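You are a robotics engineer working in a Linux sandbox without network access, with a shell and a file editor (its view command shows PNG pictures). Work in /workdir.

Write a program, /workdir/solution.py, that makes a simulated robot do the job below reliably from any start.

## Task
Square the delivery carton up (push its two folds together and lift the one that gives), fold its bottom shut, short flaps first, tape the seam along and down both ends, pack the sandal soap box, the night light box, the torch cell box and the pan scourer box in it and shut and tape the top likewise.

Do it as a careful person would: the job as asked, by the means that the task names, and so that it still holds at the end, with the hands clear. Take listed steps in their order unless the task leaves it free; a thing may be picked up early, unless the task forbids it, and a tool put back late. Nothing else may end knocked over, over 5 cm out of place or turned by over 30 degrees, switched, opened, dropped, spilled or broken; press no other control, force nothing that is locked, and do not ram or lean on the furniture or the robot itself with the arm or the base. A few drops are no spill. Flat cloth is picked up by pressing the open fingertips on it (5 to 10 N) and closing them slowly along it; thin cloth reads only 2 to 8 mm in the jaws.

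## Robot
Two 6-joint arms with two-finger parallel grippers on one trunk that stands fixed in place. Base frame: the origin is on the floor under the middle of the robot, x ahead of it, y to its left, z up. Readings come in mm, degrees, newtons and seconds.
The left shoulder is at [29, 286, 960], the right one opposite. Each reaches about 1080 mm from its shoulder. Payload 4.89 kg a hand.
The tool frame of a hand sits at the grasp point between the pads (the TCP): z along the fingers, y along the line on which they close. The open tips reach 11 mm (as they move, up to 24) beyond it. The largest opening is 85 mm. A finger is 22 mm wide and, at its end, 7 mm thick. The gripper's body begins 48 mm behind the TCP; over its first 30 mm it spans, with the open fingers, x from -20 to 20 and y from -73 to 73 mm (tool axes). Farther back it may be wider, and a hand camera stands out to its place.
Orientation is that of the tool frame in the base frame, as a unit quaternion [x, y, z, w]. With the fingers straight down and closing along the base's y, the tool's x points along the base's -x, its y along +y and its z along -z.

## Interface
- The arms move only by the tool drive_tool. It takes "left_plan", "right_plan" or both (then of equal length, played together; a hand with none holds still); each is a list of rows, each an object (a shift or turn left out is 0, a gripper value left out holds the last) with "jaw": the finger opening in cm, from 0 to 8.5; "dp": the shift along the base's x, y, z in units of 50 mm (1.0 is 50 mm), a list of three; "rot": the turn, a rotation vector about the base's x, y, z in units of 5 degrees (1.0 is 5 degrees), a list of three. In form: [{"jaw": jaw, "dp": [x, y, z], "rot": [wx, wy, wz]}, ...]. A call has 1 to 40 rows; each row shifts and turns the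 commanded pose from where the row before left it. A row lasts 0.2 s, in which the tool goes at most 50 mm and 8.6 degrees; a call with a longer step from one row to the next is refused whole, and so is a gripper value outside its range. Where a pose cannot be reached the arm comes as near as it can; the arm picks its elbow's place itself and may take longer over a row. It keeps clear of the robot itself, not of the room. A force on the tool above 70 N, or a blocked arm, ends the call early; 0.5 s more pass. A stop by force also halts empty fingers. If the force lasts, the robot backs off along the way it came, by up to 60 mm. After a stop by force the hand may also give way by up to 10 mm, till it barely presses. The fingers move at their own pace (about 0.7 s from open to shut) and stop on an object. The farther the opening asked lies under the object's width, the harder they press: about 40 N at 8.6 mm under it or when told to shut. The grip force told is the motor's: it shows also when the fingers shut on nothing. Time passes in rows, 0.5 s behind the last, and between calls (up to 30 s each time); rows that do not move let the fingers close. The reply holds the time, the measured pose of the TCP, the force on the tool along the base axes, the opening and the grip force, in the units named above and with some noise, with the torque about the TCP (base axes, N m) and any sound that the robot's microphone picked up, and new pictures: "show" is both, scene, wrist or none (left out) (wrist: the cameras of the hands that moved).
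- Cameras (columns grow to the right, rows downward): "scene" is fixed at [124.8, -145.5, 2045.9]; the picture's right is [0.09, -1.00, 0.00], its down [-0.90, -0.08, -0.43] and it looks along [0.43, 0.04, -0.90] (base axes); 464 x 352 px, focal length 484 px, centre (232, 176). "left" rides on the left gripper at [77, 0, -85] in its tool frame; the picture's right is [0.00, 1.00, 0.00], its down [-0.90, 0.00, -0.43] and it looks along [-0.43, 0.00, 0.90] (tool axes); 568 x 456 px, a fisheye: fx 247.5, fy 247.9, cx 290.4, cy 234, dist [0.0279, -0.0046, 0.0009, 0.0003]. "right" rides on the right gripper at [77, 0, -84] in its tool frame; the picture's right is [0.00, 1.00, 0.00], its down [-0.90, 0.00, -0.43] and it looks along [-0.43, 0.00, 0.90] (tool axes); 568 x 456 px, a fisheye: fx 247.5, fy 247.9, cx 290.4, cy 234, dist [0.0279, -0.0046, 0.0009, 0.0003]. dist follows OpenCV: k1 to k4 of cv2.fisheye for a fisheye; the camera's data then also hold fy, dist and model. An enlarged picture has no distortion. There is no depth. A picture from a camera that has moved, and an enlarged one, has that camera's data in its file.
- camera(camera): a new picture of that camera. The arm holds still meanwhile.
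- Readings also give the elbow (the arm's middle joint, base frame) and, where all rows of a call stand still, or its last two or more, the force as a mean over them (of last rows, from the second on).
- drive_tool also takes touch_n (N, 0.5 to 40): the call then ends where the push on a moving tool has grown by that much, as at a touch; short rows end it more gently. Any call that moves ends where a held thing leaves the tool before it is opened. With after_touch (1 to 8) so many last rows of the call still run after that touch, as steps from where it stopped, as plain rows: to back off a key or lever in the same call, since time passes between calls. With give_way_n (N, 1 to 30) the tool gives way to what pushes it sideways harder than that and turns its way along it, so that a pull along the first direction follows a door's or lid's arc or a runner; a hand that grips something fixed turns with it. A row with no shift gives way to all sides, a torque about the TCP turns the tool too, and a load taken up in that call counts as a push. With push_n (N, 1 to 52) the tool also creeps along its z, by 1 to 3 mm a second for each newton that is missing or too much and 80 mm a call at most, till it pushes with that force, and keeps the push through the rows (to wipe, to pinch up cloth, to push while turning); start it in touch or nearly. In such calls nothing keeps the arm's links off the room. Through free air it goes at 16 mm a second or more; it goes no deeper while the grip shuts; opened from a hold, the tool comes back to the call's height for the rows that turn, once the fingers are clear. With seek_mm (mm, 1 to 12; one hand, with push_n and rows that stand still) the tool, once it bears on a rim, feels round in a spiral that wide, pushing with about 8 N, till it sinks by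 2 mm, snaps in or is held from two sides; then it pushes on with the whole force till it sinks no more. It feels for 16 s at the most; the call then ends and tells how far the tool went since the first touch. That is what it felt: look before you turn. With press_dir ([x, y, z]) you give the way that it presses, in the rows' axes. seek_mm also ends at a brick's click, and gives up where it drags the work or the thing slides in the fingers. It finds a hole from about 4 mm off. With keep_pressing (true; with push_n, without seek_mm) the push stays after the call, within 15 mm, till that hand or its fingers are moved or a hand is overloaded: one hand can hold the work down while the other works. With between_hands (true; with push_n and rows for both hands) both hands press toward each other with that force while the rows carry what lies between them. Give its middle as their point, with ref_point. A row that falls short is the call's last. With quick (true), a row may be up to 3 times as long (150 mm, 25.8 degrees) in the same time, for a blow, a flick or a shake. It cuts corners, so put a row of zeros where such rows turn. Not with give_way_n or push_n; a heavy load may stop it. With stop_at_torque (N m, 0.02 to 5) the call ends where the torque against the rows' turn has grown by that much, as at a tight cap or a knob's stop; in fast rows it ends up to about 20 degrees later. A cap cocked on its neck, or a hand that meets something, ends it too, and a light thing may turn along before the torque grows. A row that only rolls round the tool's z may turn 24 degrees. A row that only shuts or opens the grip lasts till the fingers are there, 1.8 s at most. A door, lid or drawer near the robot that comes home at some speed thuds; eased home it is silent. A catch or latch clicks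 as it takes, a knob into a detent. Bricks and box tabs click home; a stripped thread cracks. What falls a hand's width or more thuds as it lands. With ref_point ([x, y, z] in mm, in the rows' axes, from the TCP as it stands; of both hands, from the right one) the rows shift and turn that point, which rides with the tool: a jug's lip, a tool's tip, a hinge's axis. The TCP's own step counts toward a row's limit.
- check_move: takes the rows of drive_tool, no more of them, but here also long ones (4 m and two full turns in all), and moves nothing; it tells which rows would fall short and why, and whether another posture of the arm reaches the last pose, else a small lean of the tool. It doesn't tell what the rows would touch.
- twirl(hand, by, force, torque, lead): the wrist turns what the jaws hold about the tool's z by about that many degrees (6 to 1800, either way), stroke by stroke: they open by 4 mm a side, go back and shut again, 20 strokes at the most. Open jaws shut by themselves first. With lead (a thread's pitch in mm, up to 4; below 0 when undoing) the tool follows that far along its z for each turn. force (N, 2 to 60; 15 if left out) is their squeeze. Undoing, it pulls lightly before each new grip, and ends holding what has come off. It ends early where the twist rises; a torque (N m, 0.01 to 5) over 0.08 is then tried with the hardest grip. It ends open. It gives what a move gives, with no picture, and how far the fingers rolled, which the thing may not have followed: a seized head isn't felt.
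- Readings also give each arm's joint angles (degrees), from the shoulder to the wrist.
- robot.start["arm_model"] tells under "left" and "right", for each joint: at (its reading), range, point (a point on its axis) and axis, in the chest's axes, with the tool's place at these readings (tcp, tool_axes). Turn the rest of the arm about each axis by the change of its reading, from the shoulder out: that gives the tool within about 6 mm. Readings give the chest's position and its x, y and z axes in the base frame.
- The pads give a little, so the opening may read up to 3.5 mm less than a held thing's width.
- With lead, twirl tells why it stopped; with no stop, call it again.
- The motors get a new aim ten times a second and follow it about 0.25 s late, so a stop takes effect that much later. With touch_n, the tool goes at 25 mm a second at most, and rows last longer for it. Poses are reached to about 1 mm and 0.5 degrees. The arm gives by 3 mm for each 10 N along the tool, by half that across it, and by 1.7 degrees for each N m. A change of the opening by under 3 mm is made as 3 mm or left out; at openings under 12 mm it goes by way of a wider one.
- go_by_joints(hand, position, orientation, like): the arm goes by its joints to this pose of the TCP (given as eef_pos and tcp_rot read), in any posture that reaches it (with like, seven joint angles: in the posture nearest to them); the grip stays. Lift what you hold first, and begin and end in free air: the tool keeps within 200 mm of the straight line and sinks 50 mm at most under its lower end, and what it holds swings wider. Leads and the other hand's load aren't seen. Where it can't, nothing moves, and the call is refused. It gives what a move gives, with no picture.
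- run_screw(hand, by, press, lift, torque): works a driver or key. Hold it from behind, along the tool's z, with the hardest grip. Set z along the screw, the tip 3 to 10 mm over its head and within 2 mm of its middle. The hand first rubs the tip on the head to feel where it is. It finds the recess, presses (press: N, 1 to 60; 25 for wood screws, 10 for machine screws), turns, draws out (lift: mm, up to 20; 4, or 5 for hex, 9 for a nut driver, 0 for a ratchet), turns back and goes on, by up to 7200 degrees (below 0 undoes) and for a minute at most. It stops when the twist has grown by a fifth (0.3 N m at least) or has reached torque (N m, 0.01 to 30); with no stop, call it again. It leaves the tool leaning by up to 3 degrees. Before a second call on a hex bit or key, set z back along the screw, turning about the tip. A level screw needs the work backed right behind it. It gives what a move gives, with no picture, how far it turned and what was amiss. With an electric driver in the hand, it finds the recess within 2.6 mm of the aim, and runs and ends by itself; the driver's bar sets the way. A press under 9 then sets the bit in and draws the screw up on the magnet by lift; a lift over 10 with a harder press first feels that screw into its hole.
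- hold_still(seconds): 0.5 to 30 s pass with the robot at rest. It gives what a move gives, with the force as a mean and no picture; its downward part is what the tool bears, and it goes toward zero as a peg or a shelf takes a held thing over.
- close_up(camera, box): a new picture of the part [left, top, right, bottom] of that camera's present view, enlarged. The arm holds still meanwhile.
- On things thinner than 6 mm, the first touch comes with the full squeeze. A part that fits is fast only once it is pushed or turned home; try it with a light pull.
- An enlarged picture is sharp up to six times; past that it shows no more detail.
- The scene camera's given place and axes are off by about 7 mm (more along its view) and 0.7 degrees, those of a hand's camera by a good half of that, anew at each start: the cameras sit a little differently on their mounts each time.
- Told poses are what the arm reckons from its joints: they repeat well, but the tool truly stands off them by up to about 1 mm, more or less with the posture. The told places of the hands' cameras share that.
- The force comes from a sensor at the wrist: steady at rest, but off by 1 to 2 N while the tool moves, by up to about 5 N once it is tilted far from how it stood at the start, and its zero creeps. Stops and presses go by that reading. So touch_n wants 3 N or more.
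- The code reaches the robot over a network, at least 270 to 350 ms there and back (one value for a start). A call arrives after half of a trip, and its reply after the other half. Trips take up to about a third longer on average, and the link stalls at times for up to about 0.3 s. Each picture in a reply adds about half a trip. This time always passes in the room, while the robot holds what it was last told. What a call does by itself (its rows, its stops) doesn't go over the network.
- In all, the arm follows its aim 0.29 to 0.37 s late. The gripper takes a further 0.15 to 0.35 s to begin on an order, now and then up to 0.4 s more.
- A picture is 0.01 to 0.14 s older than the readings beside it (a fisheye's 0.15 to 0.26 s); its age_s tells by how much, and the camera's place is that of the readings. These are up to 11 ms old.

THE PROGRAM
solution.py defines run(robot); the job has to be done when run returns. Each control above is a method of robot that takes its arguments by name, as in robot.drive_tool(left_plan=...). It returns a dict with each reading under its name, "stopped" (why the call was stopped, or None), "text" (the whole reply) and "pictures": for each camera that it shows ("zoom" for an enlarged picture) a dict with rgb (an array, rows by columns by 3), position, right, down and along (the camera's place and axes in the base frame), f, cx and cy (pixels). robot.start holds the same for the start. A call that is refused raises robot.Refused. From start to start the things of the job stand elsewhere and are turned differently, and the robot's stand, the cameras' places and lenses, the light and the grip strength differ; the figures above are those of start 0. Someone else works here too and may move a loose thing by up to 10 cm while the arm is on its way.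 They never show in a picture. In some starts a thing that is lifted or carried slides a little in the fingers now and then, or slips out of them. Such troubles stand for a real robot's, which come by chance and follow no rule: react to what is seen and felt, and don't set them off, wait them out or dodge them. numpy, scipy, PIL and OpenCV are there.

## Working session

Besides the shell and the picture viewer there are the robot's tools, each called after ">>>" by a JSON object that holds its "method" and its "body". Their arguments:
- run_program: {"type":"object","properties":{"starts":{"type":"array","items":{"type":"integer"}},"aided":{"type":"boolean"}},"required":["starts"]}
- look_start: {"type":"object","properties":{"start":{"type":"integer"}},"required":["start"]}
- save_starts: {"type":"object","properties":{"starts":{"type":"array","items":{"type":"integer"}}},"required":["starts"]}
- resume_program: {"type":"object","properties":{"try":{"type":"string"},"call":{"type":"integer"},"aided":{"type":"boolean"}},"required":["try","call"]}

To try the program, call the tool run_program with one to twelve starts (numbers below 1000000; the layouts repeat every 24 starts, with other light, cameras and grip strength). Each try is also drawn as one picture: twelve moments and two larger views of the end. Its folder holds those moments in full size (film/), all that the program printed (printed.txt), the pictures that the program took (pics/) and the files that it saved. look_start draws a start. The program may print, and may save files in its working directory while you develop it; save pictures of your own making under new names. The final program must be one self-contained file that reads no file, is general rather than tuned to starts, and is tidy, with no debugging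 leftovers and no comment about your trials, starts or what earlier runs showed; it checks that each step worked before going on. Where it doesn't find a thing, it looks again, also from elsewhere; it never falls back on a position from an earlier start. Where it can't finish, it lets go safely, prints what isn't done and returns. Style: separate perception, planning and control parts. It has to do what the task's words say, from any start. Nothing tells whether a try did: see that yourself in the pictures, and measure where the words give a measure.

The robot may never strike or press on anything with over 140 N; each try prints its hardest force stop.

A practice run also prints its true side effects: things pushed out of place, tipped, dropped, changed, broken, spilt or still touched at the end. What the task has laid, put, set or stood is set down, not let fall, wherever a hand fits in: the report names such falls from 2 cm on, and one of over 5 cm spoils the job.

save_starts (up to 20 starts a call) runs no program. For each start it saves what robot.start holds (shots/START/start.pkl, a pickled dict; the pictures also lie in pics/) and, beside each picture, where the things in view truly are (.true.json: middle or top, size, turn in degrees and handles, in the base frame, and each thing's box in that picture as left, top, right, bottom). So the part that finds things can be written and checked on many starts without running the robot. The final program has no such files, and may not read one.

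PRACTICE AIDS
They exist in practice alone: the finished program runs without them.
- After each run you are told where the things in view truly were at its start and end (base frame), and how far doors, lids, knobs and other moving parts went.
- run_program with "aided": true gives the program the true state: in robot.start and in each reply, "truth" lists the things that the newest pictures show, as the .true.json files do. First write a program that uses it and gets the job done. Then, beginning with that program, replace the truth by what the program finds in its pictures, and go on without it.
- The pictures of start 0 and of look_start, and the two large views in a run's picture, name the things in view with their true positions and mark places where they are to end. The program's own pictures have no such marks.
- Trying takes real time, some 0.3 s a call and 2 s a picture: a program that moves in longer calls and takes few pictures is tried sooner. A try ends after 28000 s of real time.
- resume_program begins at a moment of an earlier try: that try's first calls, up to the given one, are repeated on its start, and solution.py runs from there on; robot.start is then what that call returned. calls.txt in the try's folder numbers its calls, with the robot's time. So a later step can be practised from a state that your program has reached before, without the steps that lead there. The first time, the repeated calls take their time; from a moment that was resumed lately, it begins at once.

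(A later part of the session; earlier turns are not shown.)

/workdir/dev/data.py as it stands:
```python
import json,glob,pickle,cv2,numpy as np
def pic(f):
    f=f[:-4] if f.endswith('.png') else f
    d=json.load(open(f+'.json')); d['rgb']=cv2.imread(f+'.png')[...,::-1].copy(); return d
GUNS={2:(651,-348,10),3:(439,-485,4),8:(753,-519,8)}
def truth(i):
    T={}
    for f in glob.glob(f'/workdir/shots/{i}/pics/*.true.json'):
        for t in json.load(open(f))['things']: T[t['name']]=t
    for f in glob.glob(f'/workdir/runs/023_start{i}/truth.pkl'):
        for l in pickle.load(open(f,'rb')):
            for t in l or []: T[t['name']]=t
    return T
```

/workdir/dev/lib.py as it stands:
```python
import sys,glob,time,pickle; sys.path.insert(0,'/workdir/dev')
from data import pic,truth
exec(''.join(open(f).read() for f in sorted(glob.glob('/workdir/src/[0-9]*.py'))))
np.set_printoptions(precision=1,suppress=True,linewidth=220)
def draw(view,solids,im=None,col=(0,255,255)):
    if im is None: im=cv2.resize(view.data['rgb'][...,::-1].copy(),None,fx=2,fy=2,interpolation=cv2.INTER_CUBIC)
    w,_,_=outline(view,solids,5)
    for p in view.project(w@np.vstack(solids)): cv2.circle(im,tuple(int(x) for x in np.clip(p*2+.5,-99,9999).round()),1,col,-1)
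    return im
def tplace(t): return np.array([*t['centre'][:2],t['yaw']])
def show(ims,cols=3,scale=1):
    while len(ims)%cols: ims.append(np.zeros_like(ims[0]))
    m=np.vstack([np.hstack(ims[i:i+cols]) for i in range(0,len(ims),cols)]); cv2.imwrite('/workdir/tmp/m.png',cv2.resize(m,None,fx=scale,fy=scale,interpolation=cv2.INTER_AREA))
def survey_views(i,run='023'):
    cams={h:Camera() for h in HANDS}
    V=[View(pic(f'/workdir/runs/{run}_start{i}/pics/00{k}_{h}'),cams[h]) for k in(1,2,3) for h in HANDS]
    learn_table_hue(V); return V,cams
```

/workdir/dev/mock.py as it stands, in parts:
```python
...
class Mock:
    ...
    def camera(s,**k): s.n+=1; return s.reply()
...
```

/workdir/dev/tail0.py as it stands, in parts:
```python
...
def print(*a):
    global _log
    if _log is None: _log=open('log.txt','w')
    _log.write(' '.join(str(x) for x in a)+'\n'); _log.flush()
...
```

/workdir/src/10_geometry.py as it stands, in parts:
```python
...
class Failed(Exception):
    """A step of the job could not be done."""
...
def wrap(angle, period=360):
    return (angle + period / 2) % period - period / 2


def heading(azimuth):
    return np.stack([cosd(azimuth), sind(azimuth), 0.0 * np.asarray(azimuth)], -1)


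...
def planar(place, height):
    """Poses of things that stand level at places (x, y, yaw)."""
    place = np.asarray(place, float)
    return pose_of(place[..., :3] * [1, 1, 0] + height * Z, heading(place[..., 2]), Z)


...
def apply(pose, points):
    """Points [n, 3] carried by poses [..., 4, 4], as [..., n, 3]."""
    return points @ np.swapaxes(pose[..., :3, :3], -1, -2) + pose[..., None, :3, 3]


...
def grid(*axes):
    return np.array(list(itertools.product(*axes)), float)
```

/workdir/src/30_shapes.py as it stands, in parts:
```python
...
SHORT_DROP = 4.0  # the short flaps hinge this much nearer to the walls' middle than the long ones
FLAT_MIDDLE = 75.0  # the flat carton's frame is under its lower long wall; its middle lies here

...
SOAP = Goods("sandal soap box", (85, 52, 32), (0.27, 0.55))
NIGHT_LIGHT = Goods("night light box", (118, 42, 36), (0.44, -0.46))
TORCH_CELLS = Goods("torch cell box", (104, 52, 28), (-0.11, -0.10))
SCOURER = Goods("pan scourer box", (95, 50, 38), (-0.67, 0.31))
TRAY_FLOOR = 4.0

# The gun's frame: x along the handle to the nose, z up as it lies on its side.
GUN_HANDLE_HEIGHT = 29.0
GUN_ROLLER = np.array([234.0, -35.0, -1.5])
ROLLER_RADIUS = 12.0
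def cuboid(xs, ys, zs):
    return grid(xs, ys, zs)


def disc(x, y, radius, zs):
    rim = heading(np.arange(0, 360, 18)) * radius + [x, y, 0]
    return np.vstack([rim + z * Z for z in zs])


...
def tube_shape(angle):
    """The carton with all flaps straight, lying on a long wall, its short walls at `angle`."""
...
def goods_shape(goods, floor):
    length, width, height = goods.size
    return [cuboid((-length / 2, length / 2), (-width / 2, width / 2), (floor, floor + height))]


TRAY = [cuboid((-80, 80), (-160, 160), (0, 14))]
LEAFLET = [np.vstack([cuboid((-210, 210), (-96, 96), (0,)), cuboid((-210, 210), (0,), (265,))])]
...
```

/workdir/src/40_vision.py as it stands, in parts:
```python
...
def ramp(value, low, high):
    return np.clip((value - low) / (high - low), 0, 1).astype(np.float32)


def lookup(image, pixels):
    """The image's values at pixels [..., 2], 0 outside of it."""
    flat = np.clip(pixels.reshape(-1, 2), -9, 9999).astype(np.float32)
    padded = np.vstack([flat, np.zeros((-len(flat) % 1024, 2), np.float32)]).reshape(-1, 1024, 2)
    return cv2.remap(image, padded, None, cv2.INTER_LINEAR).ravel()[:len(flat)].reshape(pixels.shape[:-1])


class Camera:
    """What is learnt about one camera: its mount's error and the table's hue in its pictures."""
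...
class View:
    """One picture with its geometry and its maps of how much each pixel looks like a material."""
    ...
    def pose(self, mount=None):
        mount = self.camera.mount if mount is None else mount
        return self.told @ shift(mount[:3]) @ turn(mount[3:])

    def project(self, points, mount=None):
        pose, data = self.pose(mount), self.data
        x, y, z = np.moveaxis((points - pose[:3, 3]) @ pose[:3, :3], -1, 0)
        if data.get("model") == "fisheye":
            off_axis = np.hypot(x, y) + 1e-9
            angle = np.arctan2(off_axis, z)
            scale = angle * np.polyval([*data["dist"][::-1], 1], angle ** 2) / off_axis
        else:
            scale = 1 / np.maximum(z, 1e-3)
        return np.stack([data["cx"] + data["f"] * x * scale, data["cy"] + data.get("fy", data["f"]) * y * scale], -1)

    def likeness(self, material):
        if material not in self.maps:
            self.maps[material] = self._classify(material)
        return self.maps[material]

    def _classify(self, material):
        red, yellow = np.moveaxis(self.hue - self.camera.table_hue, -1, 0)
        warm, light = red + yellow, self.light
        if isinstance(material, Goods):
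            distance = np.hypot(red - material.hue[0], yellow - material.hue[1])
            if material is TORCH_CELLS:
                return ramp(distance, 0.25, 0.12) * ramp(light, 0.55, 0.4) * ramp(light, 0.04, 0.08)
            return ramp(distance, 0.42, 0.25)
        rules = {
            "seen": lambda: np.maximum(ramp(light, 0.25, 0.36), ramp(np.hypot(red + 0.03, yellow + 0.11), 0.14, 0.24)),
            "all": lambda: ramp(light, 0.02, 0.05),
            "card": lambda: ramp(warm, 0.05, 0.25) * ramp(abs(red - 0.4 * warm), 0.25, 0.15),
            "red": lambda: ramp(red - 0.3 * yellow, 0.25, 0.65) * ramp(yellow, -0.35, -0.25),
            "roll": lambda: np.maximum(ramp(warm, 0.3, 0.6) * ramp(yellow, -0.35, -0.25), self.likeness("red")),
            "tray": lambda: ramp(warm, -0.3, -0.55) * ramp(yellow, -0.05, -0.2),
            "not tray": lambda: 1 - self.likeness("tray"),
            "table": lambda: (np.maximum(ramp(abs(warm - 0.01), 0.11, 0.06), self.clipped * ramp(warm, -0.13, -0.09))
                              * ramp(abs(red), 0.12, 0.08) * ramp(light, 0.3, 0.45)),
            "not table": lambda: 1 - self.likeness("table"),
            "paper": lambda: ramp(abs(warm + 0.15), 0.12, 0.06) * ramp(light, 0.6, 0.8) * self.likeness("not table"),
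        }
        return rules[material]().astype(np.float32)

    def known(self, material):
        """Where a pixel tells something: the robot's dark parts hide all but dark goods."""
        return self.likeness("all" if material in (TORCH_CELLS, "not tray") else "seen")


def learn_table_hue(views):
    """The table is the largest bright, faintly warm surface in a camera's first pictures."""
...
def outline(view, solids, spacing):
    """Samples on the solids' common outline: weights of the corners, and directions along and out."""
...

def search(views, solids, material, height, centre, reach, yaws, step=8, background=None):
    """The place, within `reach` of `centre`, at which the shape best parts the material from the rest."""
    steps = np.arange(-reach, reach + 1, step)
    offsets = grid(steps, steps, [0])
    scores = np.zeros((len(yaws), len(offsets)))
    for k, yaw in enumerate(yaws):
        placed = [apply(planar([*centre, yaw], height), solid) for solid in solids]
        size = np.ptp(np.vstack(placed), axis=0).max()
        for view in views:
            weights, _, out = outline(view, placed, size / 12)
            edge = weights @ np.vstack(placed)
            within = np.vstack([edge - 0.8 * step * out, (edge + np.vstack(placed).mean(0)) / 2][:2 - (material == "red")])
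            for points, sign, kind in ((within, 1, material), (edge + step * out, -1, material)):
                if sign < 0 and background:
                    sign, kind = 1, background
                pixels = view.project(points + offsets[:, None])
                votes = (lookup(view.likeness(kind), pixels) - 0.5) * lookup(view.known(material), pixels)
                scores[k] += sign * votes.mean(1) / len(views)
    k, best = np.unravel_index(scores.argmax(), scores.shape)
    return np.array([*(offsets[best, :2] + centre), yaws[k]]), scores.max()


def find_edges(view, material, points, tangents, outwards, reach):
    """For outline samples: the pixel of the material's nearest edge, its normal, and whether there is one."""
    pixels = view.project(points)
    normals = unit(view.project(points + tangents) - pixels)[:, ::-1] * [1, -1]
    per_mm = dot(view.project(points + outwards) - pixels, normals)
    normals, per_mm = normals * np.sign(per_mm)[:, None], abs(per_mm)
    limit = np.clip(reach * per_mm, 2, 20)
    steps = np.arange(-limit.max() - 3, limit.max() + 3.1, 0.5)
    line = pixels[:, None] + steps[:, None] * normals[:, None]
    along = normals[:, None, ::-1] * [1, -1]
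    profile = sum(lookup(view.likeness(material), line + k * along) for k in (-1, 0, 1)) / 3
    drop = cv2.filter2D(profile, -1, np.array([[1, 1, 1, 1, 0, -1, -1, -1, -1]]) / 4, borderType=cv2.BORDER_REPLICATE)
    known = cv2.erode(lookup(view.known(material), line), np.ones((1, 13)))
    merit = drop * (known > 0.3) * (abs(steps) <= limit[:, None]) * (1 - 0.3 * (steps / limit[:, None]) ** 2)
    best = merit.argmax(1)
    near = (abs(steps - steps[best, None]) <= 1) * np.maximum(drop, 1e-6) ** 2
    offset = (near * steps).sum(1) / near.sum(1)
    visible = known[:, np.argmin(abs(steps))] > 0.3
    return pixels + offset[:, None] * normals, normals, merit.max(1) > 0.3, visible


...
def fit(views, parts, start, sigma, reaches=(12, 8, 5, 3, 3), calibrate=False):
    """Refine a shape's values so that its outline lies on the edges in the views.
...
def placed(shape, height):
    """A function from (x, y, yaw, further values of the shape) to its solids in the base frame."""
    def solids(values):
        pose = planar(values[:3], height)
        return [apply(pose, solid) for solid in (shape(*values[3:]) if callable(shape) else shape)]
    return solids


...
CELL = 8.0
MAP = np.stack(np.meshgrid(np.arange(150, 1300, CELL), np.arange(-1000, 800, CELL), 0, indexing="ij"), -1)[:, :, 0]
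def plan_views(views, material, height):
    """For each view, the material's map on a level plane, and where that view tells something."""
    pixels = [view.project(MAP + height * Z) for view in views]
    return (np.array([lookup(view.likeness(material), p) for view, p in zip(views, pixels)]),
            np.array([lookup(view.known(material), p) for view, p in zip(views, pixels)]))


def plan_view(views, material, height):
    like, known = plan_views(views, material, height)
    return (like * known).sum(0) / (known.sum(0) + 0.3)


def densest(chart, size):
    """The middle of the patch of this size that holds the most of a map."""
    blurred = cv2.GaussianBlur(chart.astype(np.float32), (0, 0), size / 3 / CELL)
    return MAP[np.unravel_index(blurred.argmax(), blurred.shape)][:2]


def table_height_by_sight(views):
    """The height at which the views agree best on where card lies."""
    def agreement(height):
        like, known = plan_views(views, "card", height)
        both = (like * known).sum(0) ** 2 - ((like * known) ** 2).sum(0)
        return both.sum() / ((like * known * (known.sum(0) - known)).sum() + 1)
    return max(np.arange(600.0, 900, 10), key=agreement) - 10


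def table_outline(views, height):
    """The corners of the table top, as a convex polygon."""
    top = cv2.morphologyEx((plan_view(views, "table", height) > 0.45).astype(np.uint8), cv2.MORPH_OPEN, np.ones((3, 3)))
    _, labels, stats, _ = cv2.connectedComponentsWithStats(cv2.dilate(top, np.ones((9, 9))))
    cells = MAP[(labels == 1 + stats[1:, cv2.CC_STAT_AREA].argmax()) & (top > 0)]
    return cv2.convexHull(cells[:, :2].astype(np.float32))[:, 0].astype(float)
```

View /workdir/tmp/m.png

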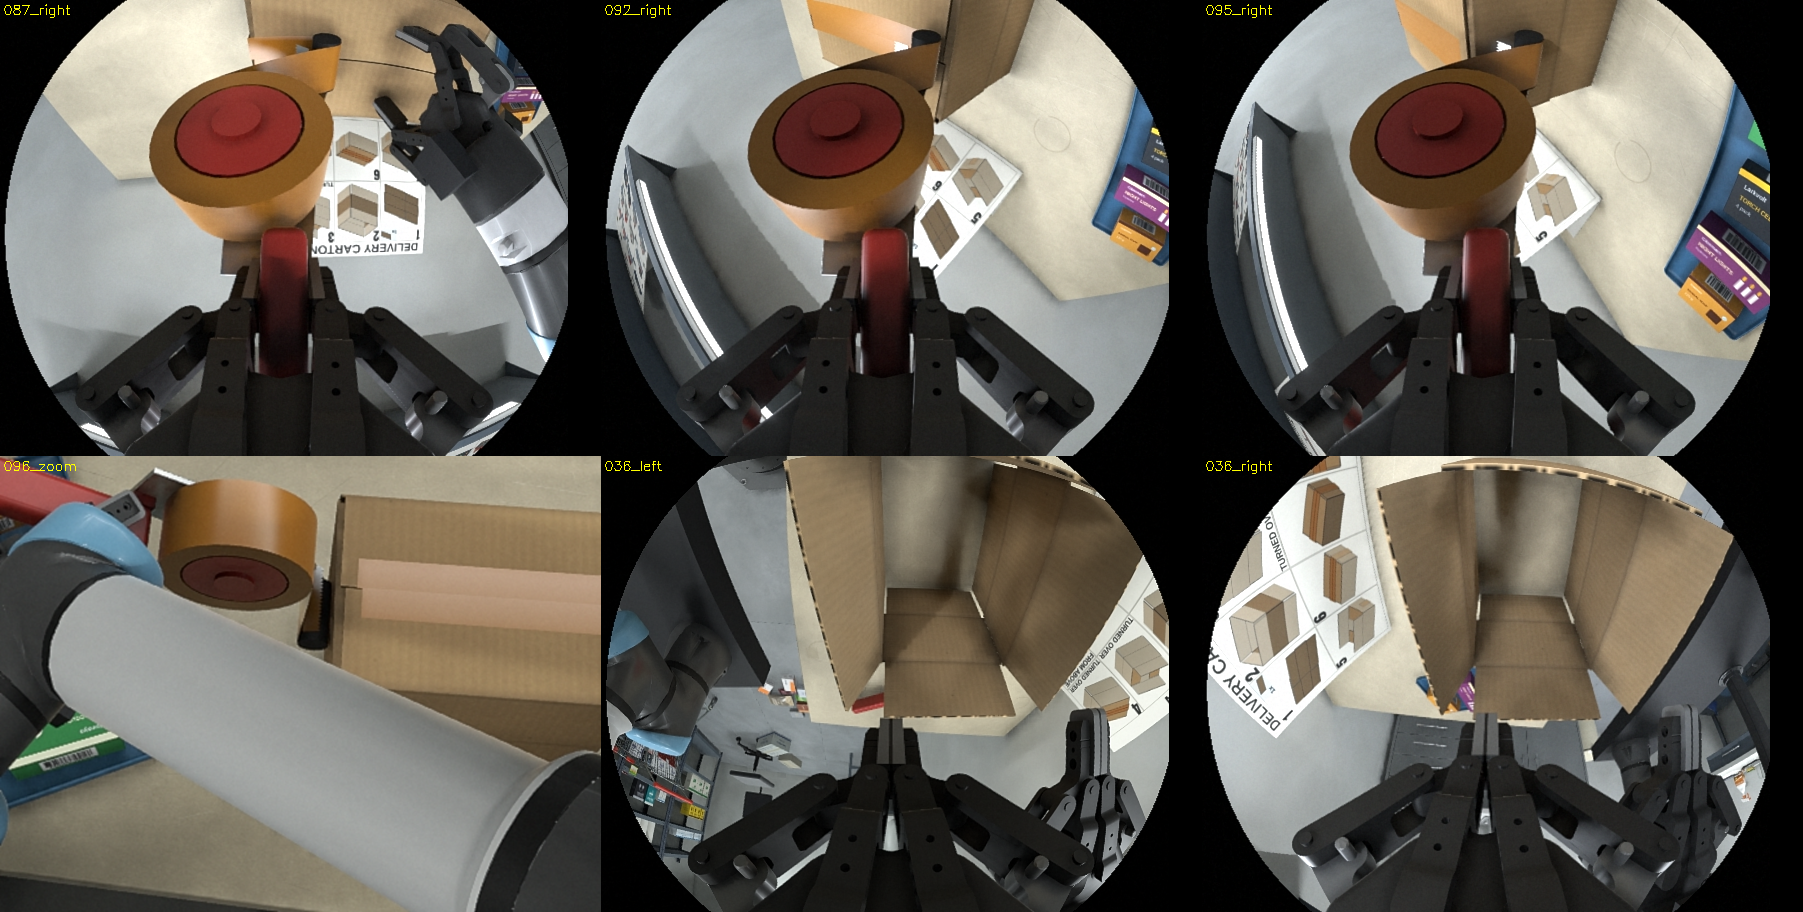

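```bash
cd /workdir
python3 - <<'E'
import re
s=open('src/30_shapes.py').read()
i=s.index('TRAY = [')
s=s[:i]+'''def leaflet_face(across, up):
    """Points on the leaflet's leaning face: `across` in mm, `up` as a share of its height."""
    return np.array([(x, -96 + 151 * t, 265 * t) for x in across for t in up])


TRAY = [cuboid((-80, 80), (-160, 160), (0, 14))]
LEAFLET = [np.vstack([cuboid((-210, 210), (-96, 96), (0,)), leaflet_face((-210, 210), (1,)),
                      cuboid((-210, 210), (96,), (265,))])]
GUN_RED = [solid + GUN_HEIGHT * Z for solid in (cuboid((-56, 69.5), (-8.8, 8.8), (-13, 13)), disc(130.4, 25.8, 36.8, (23.4, 25.4)))]
GUN_ROLL = [disc(130.4, 25.8, 52, (4, 54))]
GUN_BULK = [cuboid((-58, 80), (-12, 12), (0, 46)), cuboid((76, 184), (-30, 79), (0, 58)), cuboid((180, 247), (-48, 20), (0, 55))]
'''
s=s.replace('''# The gun's frame: x along the handle to the nose, z up as it lies on its side.
GUN_HANDLE_HEIGHT = 29.0
GUN_ROLLER = np.array([234.0, -35.0, -1.5])''','''# The gun's frame lies under its handle, with x toward the nose and z up as it lies on its side.
GUN_HEIGHT = 29.0
GUN_ROLLER = np.array([234.0, -35.0, 27.5])''')
open('src/30_shapes.py','w').write(s)

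s=open('src/40_vision.py').read()
i=s.index('def search('); j=s.index('def find_edges(')
s=s[:i]+'''def silhouette(parts, rim):
    """Marks for `search`: the material lies just inside of each part's outline and not just outside."""
    def marks(view, pose):
        found = []
        for material, solids in parts:
            solids = [apply(pose, solid) for solid in solids]
            corners = np.vstack(solids)
            weights, _, out = outline(view, solids, np.ptp(corners, axis=0).max() / 12)
            found += [(weights @ corners - 0.8 * rim * out, material, 1), (weights @ corners + rim * out, material, -1)]
            if len(parts) == 1:
                found.append(((weights @ corners + corners.mean(0)) / 2, material, 0.5))
        return found
    return marks


def leaflet_marks(_, pose):
    """The leaflet has two rows of four brown drawings on white paper, and table before it."""
    columns = np.array([-146, -48, 51, 149])
    drawings = leaflet_face(np.r_[columns - 18, columns + 18], (0.2, 0.28, 0.62, 0.72))
    paper = np.vstack([leaflet_face(np.arange(-195, 196, 30), (0.06, 0.4)), leaflet_face((-202, 202), (0.2, 0.3, 0.6, 0.7))])
    before = grid(np.arange(-195, 196, 30), [-112], [0])
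    return [(apply(pose, drawings), "print", 1), (apply(pose, paper), "paper", 1), (apply(pose, before), "paper", -0.5)]


def search(views, marks, height, centre, reach, yaws, step):
    """The place, within `reach` of `centre`, at which the marks fall best on their materials."""
    steps = np.arange(-reach, reach + 1, step)
    offsets = grid(steps, steps, [0])
    scores = np.zeros((len(yaws), len(offsets)))
    for (k, yaw), view in itertools.product(enumerate(yaws), views):
        for points, material, weight in marks(view, planar([*centre, yaw], height)):
            pixels = view.project((points + offsets[:, None]).astype(np.float32))
            votes = (lookup(view.likeness(material), pixels) - 0.5) * lookup(view.known(material), pixels)
            scores[k] += weight * votes.mean(1) / len(views)
    k, best = np.unravel_index(scores.argmax(), scores.shape)
    return np.array([*(offsets[best, :2] + centre), yaws[k]]), scores.max()


'''+s[j:]
s=s.replace('''            "not tray": lambda: 1 - self.likeness("tray"),\n''','')
s=s.replace('''            "not table": lambda: 1 - self.likeness("table"),
            "paper": lambda: ramp(abs(warm + 0.15), 0.12, 0.06) * ramp(light, 0.6, 0.8) * self.likeness("not table"),
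''','''            "paper": lambda: np.maximum(ramp(warm, -0.04, -0.1), self.clipped) * ramp(light, 0.45, 0.6),
            "print": lambda: ramp(warm, -0.06, 0.06),
''')
s=s.replace('''"all" if material in (TORCH_CELLS, "not tray") else "seen"''','''"all" if material is TORCH_CELLS else "seen"''')
s=s.replace('''        x, y, z = np.moveaxis((points - pose[:3, 3]) @ pose[:3, :3], -1, 0)''','''        pose = pose.astype(points.dtype)
        x, y, z = np.moveaxis((points - pose[:3, 3]) @ pose[:3, :3], -1, 0)''')
s=s.replace('''            scale = angle * np.polyval([*data["dist"][::-1], 1], angle ** 2) / off_axis''','''            (k1, k2, k3, k4), square = map(float, data["dist"]), angle ** 2
            scale = angle * (1 + square * (k1 + square * (k2 + square * (k3 + square * k4)))) / off_axis''')
open('src/40_vision.py','w').write(s)
E
cat > tmp/a.py <<'E'
exec(open('dev/lib.py').read())
ims=[]
for i in range(12):
    V,cams=survey_views(i); T=truth(i); t0=time.time()
    S=View(pic(f'runs/023_start{i}/pics/001_scene'),Camera()); learn_table_hue([S])
    c=np.array(T['delivery carton']['centre'][:2]); V=V+[S]
    p,sc=search(V,leaflet_marks,740,c+[200,0],400,np.arange(-165,-14,10),16)
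    p,sc2=search(V,leaflet_marks,740,p[:2],20,p[2]+np.arange(-8,9,2),4)
    print(i,p,'%.2f %.2f'%(sc,sc2),tplace(T['carton leaflet'])-p if 'carton leaflet' in T else '', S.camera.table_hue*100,'%.1f'%(time.time()-t0))
    ims.append(draw(V[3],[apply(planar(p,740),leaflet_face((-210,210),(0,1))+d) for d in([0,0,0],)]))
show(ims,4,.33)
E
python3 tmp/a.py
```

```text
0 [1002.  -62.  -55.] 0.76 0.79  [ 2.6 13.9] 2.0
1 [ 858. -277.  -93.] 0.81 0.84 [-2.  0. -1.] [ 4.4 14.7] 2.1
2 [824.  87. -69.] 0.67 0.75 [2. 6. 0.] [ 1.4 13.3] 2.1
3 [ 737. -135. -105.] 0.87 0.99 [0. 1. 0.] [ 4.  13.3] 2.3
4 [1086. -118.  -77.] 0.76 0.79  [ 3.  15.1] 2.1
5 [1024. -285.  -95.] 0.79 0.79  [ 2.2 12.7] 2.3
6 [ 912. -179.  -87.] 0.73 0.82 [-3.  2.  0.] [ 4.2 14.4] 2.2
7 [ 823. -211.  -97.] 0.86 0.95 [ 1.  1. -1.] [ 5.5 15.3] 2.3
8 [953. -55. -81.] 0.84 0.87 [ 0.  1. -3.] [ 1.5 12.2] 2.3
9 [1108.  -32.  -59.] 0.71 0.78  [ 5.4 15.8] 2.2
10 [ 730. -213.  -85.] 0.93 0.98 [ 0. -2.  0.] [ 0.1 12.2] 2.3
11 [1149. -106.  -73.] 0.83 0.84  [ 1.6 12.3] 2.2
```

```bash
cd /workdir && cat > tmp/a.py <<'E'
exec(open('dev/lib.py').read())
ims=[]
for i in range(12):
    V,cams=survey_views(i); T=truth(i); t0=time.time()
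    S=View(pic(f'runs/023_start{i}/pics/001_scene'),Camera()); learn_table_hue([S]); V=V+[S]
    like,known=plan_views(V,'table',740)
    clip=np.array([lookup(v.clipped.astype(np.float32),v.project(MAP+740*Z)) for v in V])
    known=known*(1-0.8*clip)
    m=(like*known).sum(0)/(known.sum(0)+0.5)
    top = cv2.morphologyEx((m > 0.5).astype(np.uint8), cv2.MORPH_OPEN, np.ones((5, 5)))
    _, labels, stats, _ = cv2.connectedComponentsWithStats(cv2.dilate(top, np.ones((9, 9))))
    cells = MAP[(labels == 1 + stats[1:, cv2.CC_STAT_AREA].argmax()) & (top > 0)]
    H=cv2.convexHull(cells[:, :2].astype(np.float32))[:, 0]
    print(i,np.round(cv2.minAreaRect(H)[1]))
    im=cv2.resize(cv2.cvtColor((m*255).astype(np.uint8),cv2.COLOR_GRAY2BGR),None,fx=2,fy=2)
    cv2.polylines(im,[(((H-[150,-1000])/8*2)[:,::-1]).astype(np.int32)],True,(0,0,255))
    ims.append(im[::-1,::-1])
show(ims,4,.9)
E
python3 tmp/a.py
```

```text
0 [ 706. 1196.]
1 [1188.  696.]
2 [ 698. 1210.]
3 [1184.  688.]
4 [ 699. 1203.]
5 [1195.  699.]
6 [ 698. 1202.]
7 [1188.  714.]
8 [ 717. 1212.]
9 [ 706. 1207.]
10 [1189.  714.]
11 [ 702. 1206.]
```

View /workdir/tmp/m.png

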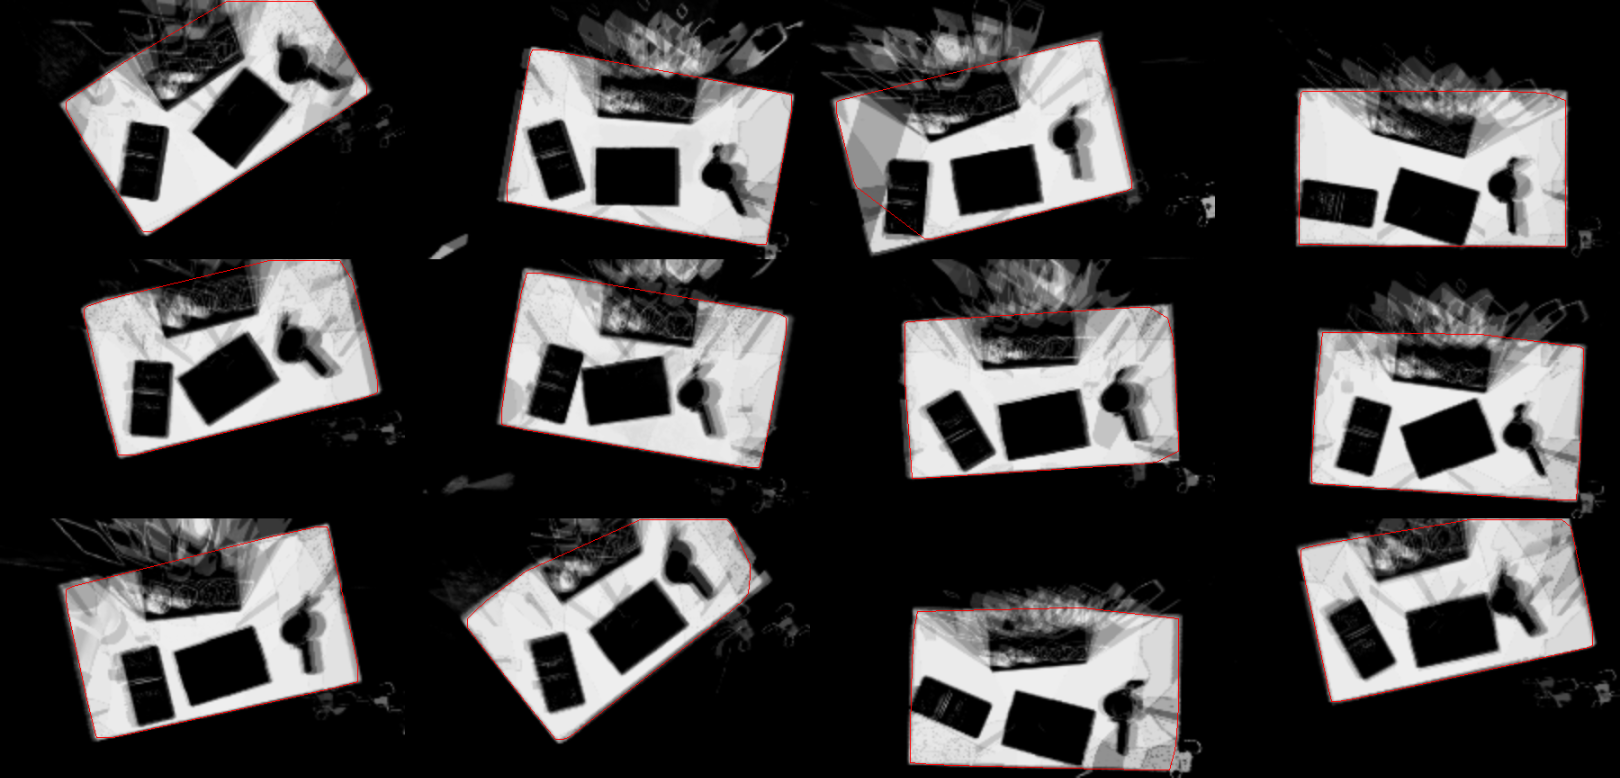

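```bash
cd /workdir && python3 - <<'E'
s=open('src/40_vision.py').read()
i=s.index('def plan_view(views')
s=s[:i]+'''def plan_view(views, material, height):
    like, known = plan_views(views, material, height)
    return (like * known).sum(0) / (known.sum(0) + 0.5)


def densest(chart, size):
    """The middle of the patch of this size that holds the most of a map."""
    blurred = cv2.GaussianBlur(chart.astype(np.float32), (0, 0), size / 3 / CELL)
    return MAP[np.unravel_index(blurred.argmax(), blurred.shape)][:2]


def table_height_by_sight(views):
    """The height at which the views agree best on where card lies."""
    def agreement(height):
        like, known = plan_views(views, "card", height)
        both = (like * known).sum(0) ** 2 - ((like * known) ** 2).sum(0)
        return both.sum() / ((like * known * (known.sum(0) - known)).sum() + 1)
    return max(np.arange(600.0, 900, 10), key=agreement) - 10


def table_outline(views, height):
    """The table top as a rectangle: its pose and its half sizes."""
    top = cv2.morphologyEx((plan_view(views, "table", height) > 0.5).astype(np.uint8), cv2.MORPH_OPEN, np.ones((5, 5)))
    if not top.any():
        raise Failed("the table is not in sight")
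    _, labels, stats, _ = cv2.connectedComponentsWithStats(cv2.dilate(top, np.ones((9, 9))))
    cells = MAP[(labels == 1 + stats[1:, cv2.CC_STAT_AREA].argmax()) & (top > 0)]
    centre, size, yaw = cv2.minAreaRect(cells[:, :2].astype(np.float32))
    return planar([*centre, yaw], height), np.array(size) / 2


'''
s=s.replace('''        return self.likeness("all" if material is TORCH_CELLS else "seen")''','''        if material == "table":
            return self.likeness("seen") * np.where(self.clipped, np.float32(0.2), np.float32(1))
        return self.likeness("all" if material is TORCH_CELLS else "seen")''')
open('src/40_vision.py','w').write(s)
E
cat > src/45_scene.py <<'E'
# ======================================================================================
# Perception: the things on the table
# ======================================================================================
GOOD_SHARE, POOR_SHARE = 0.75, 0.45


class Thing:
    """What is believed of a thing: its place, its form (such as flap angles) and its looks."""

    def __init__(self, name, parts=(), bulk=None, period=180):
        self.name, self.period, self.bulk = name, period, bulk
        self.place, self.views = None, []
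        self.become(parts)

    def become(self, parts, form=(), play=()):
        """`parts` pairs materials with shapes (solids, or functions of the form); `play` is the form's spread."""
        self.parts, self.form, self.play = parts, np.array(form, float), np.array(play, float)
        self.views = []

    def looks(self):
        return [(material, shape(*self.form) if callable(shape) else shape) for material, shape in self.parts]

    def solids(self):
        return self.bulk or self.looks()[0][1]


class Scene:
    """The table and the things on it."""

    def __init__(self):
        self.height, self.table = None, None
        self.carton = Thing("carton", [("card", tube_shape(FLAT))])
        self.gun = Thing("tape gun", [("red", GUN_RED), ("roll", GUN_ROLL + GUN_RED)], GUN_BULK, 360)
        self.tray = Thing("tray", [("tray", TRAY)])
        self.leaflet = Thing("leaflet", bulk=LEAFLET)
        self.boxes = [Thing(goods.name, [(goods, goods_shape(goods, TRAY_FLOOR))]) for goods in GOODS]

    def pose(self, thing):
        return planar(thing.place, self.height)

    def fitted(self, thing, views, place, calibrate=False):
        parts = [(material, placed(shape, self.height)) for material, shape in thing.parts]
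        return fit(views, parts, np.r_[place, thing.form], np.r_[25, 25, 12, thing.play], calibrate=calibrate)

    def searched(self, thing, views, centre, reach, yaws):
        step = 8 if thing in self.boxes else 12
        marks = silhouette(thing.looks(), step)
        place, _ = search(views, marks, self.height, centre, reach, yaws, step)
        place, _ = search(views, marks, self.height, place[:2], step, place[2] + np.arange(-9, 10, 3), step / 3)
        return self.fitted(thing, views, place)

    def adopt(self, thing, result):
        if result.share >= POOR_SHARE:
            thing.place, thing.form = result.values[:3], result.values[3:]
        return result.share >= POOR_SHARE

    def discover(self, thing, views, material, size):
        """Look for a thing anywhere on the table."""
        chart = plan_view(views, material, self.height + 15) * (self.room_on_table(MAP) > -20)
        if thing in self.boxes and self.tray.place is not None:
            chart *= np.linalg.norm(MAP[..., :2] - self.tray.place[:2], axis=-1) < 300
        return self.adopt(thing, self.searched(thing, views, densest(chart, size), 60 + size / 2, np.arange(0, thing.period, 12)))

    def follow(self, thing, views):
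        """Find a thing near where it was. Returns how far its rim has moved, or None if it is not seen."""
        result = self.fitted(thing, views, thing.place)
        if result.share < GOOD_SHARE:
            elsewhere = self.searched(thing, views, thing.place[:2], 132, thing.place[2] + np.arange(-48, 49, 12))
            result = elsewhere if elsewhere.share > result.share + 0.08 else result
        before = thing.place
        if not self.adopt(thing, result):
            return None
        moved = np.linalg.norm(thing.place[:2] - before[:2]) + 1.5 * abs(thing.place[2] - before[2])
        thing.views = views + (thing.views[:4] if moved < 8 else [])
        if len(thing.views) > len(views):
            self.adopt(thing, self.fitted(thing, thing.views, thing.place))
        return moved

    def room_on_table(self, points):
        pose, half = self.table
        return (half - abs((points - pose[:3, 3]) @ pose[:3, :2])).min(-1)

    def survey(self, views):
        """Find the table and all things, and learn the cameras' errors from the flat carton."""
        learn_table_hue(views)
        if self.height is None:
            self.height = table_height_by_sight(views)
        self.table = table_outline(views, self.height)
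        missing = [] if self.discover(self.carton, views, "card", 200) else [self.carton]
        if not missing:
            self.adopt(self.carton, self.fitted(self.carton, views, self.carton.place, calibrate=True))
            self._find_slots(views)
        wanted = [(self.tray, "tray", 200), (self.gun, "red", 150)] + [(box, box.parts[0][0], 50) for box in self.boxes]
        missing += [thing for thing, material, size in wanted if not self.discover(thing, views, material, size)]
        place, score = search(views, leaflet_marks, self.height, self.table[0][:2, 3], 400, np.arange(-170, -9, 10), 16)
        if score > 0.4:
            self.leaflet.place, _ = search(views, leaflet_marks, self.height, place[:2], 20, place[2] + np.arange(-8, 9, 2), 4)
        return missing + [self.leaflet] * (self.leaflet.place is None)

    def _find_slots(self, views):
        """The flat carton's outline is the same when turned round; the slots between its upper flaps are not."""
        def darkness(place):
            line = [apply(planar(place, self.height), grid(40 + np.array(xs), (-105, -90, -75, 75, 90, 105), [10]))
                    for xs in ((-3, 0, 3), (-14, 14))]
            return sum(lookup(view.light, view.project(line[1])).mean() - lookup(view.light, view.project(line[0])).mean()
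                       for view in views)

        x, y, yaw = self.carton.place
        turned = np.array([x, y, yaw + 180]) + 2 * FLAT_MIDDLE * heading(yaw)
        best = max((self.carton.place, turned), key=darkness)
        self.carton.place = self.fitted(self.carton, views, [*best[:2], wrap(best[2])], calibrate=True).values


E
python3 - <<'E'
s=open('/workdir/src/30_shapes.py').read()
s=s.replace("TRAY_FLOOR = 4.0","GOODS = (TORCH_CELLS, NIGHT_LIGHT, SOAP, SCOURER)\nTRAY_FLOOR = 4.0")
s=s.replace("FLAT_MIDDLE = 75.0","FLAT = 2.0  # the short walls' angle as delivered\nFLAT_MIDDLE = 75.0")
open('/workdir/src/30_shapes.py','w').write(s)
E
cat >> dev/lib.py <<'E'
def all_views(i):
    V,cams=survey_views(i); return V+[View(pic(f'/workdir/runs/023_start{i}/pics/001_scene'),Camera())]
TN={'carton':'delivery carton','tape gun':'red tape gun','tray':'picking tray','leaflet':'carton leaflet'}
def true_place(T,thing):
    t=T.get(TN.get(thing.name,thing.name))
    if t is None: return None
    return np.array([*t['handles'][0][:2],t['yaw']]) if thing.name=='tape gun' else tplace(t)
def err(T,thing):
    p=true_place(T,thing)
    if p is None or thing.place is None: return '-' if thing.place is not None else 'MISSING'
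    d=thing.place-p; d[2]=wrap(d[2],360 if thing.name=='carton' else thing.period); return '%.0f,%.0f,%.1f'%tuple(d)
E
cat > tmp/a.py <<'E'
exec(open('dev/lib.py').read())
for i in range(12):
    V=all_views(i); T=truth(i); t0=time.time()
    S=Scene(); S.height=740; m=S.survey(V)
    th=[S.carton,S.gun,S.tray,S.leaflet]+S.boxes
    print(i,[x.name for x in m],' '.join((err(T,x)+('(%.2f)'%S.fitted(x,V,x.place).share if x.parts and x.place is not None else '')).ljust(19) for x in th),'%.0fs'%(time.time()-t0))
E
python3 tmp/a.py
```

```text
0 ['torch cell box'] -0,1,-0.1(0.98)     -(0.87)             -1,2,0.1(0.60)      -                   MISSING             -1,1,-1.4(0.61)     -0,1,0.6(0.61)      -1,1,-2.8(0.52)     14s
1 [] -0,1,-0.1(0.99)     1,0,0.2(0.87)       1,2,0.2(0.72)       7,2,0.0             -3,1,-0.1(0.54)     -0,2,0.3(0.78)      -1,2,0.2(0.65)      -1,2,0.9(0.70)      15s
2 ['torch cell box'] 0,-1,-0.1(0.99)     1,-1,-0.4(0.84)     -1,1,0.1(0.57)      -7,-4,1.0           MISSING             -0,2,-0.9(0.64)     -2,1,-1.4(0.61)     -5,1,2.2(0.69)      12s
3 ['torch cell box'] 0,-1,0.0(0.99)      -1,-1,0.5(0.86)     -1,3,-0.7(0.67)     -3,-2,1.0           MISSING             -1,-2,-5.3(0.59)    -3,0,-1.1(0.65)     0,1,-1.7(0.57)      12s
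4 ['carton', 'tray', 'torch cell box', 'night light box', 'sandal soap box', 'pan scourer box'] MISSING             -(0.50)             MISSING             -                   MISSING             MISSING             MISSING             MISSING             13s
5 ['torch cell box'] 2,-1,-0.1(0.99)     1,-1,0.7(0.88)      3,1,-0.2(0.55)      -                   MISSING             -1,1,-3.4(0.63)     -3,2,0.3(0.66)      1,1,-1.9(0.60)      15s
6 [] -1,-1,-0.1(0.92)    0,-1,0.2(0.79)      1,0,-0.3(0.62)      -2,-4,1.0           2,-1,0.6(0.47)      -2,-0,-2.1(0.57)    -2,0,-1.7(0.62)     -3,-1,-7.7(0.61)    15s
7 ['tray', 'torch cell box'] -1,-0,0.7(0.99)     1,-2,1.0(0.87)      MISSING             -6,1,0.0            MISSING             -1,0,0.6(0.52)      -1,1,1.1(0.69)      -2,1,-0.0(0.54)     13s
8 ['torch cell box'] -0,-1,0.6(0.99)     1,-1,-0.3(0.87)     -0,0,-0.1(0.61)     -5,-1,2.0           MISSING             2,0,-4.7(0.52)      -1,1,-0.0(0.65)     -2,0,0.5(0.65)      10s
9 ['carton', 'tray', 'torch cell box', 'night light box', 'sandal soap box', 'pan scourer box'] MISSING             -(0.49)             MISSING             -                   MISSING             MISSING             MISSING             MISSING             11s
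10 [] -1,1,-0.3(0.99)     -1,2,0.4(0.75)      -3,5,0.1(0.67)      -5,0,1.0            -6,-0,0.2(0.57)     -2,3,0.2(0.70)      -4,4,-1.5(0.51)     -2,2,0.2(0.64)      15s
11 [] 1,0,0.4(0.95)       1,0,0.8(0.82)       1,2,0.3(0.64)       -                   -3,1,1.0(0.55)      0,2,0.2(0.74)       -1,0,1.1(0.59)      -0,1,0.3(0.68)      15s
```

```bash
cd /workdir && cat > tmp/a.py <<'E'
exec(open('dev/lib.py').read())
for i in (4,9):
    V=all_views(i); learn_table_hue(V); print([v.camera.table_hue*100 for v in V[4:]],table_outline(V,740)[0][:2,3],table_outline(V,740)[1],densest(plan_view(V,'card',755),200))
    S=Scene(); S.height=740; S.table=table_outline(V,740); r=S.searched(S.carton,V,densest(plan_view(V,'card',755),200),160,np.arange(0,180,12)); print(r)
ims=[]
for i in (1,5,7,10):
    V,cams=survey_views(i); T=truth(i); v=View(pic(f'runs/023_start{i}/pics/005_left'),cams['left'])
    im=None
    for g in GOODS: im=draw(v,placed(goods_shape(g,4),740)(tplace(T[g.name])),im)
    ims.append(im[:600])
    l=np.dstack([v.likeness(TORCH_CELLS),v.likeness(SCOURER)+v.likeness(SOAP)*.7,v.likeness(NIGHT_LIGHT)+v.likeness(SOAP)*.7])+v.likeness('tray')[...,None]*.25
    ims.append(cv2.resize((l.clip(0,1)*255).astype(np.uint8),None,fx=2,fy=2)[:600])
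show(ims,2,.7)
E
python3 tmp/a.py
```

```text
[array([-3.6, 11.1], dtype=float32), array([ 0.8, 13.1], dtype=float32), array([ 3. , 15.1], dtype=float32)] [ 896.4 -229.6] [349.4 601.5] [ 750. -208.]
Fit(values=array([ 800.3, -275.8,  124.1]), share=np.float64(0.35327234342012664), spread=array([0.4, 0.3, 0.1]))
[array([ 2.4, 11.9], dtype=float32), array([ 4.8, 12.6], dtype=float32), array([ 5.4, 15.8], dtype=float32)] [ 941.1 -145.6] [352.8 603.3] [ 798. -232.]
Fit(values=array([ 857.6, -303.5,  127.3]), share=np.float64(0.4381701215153681), spread=array([0.3, 0.3, 0.1]))
```

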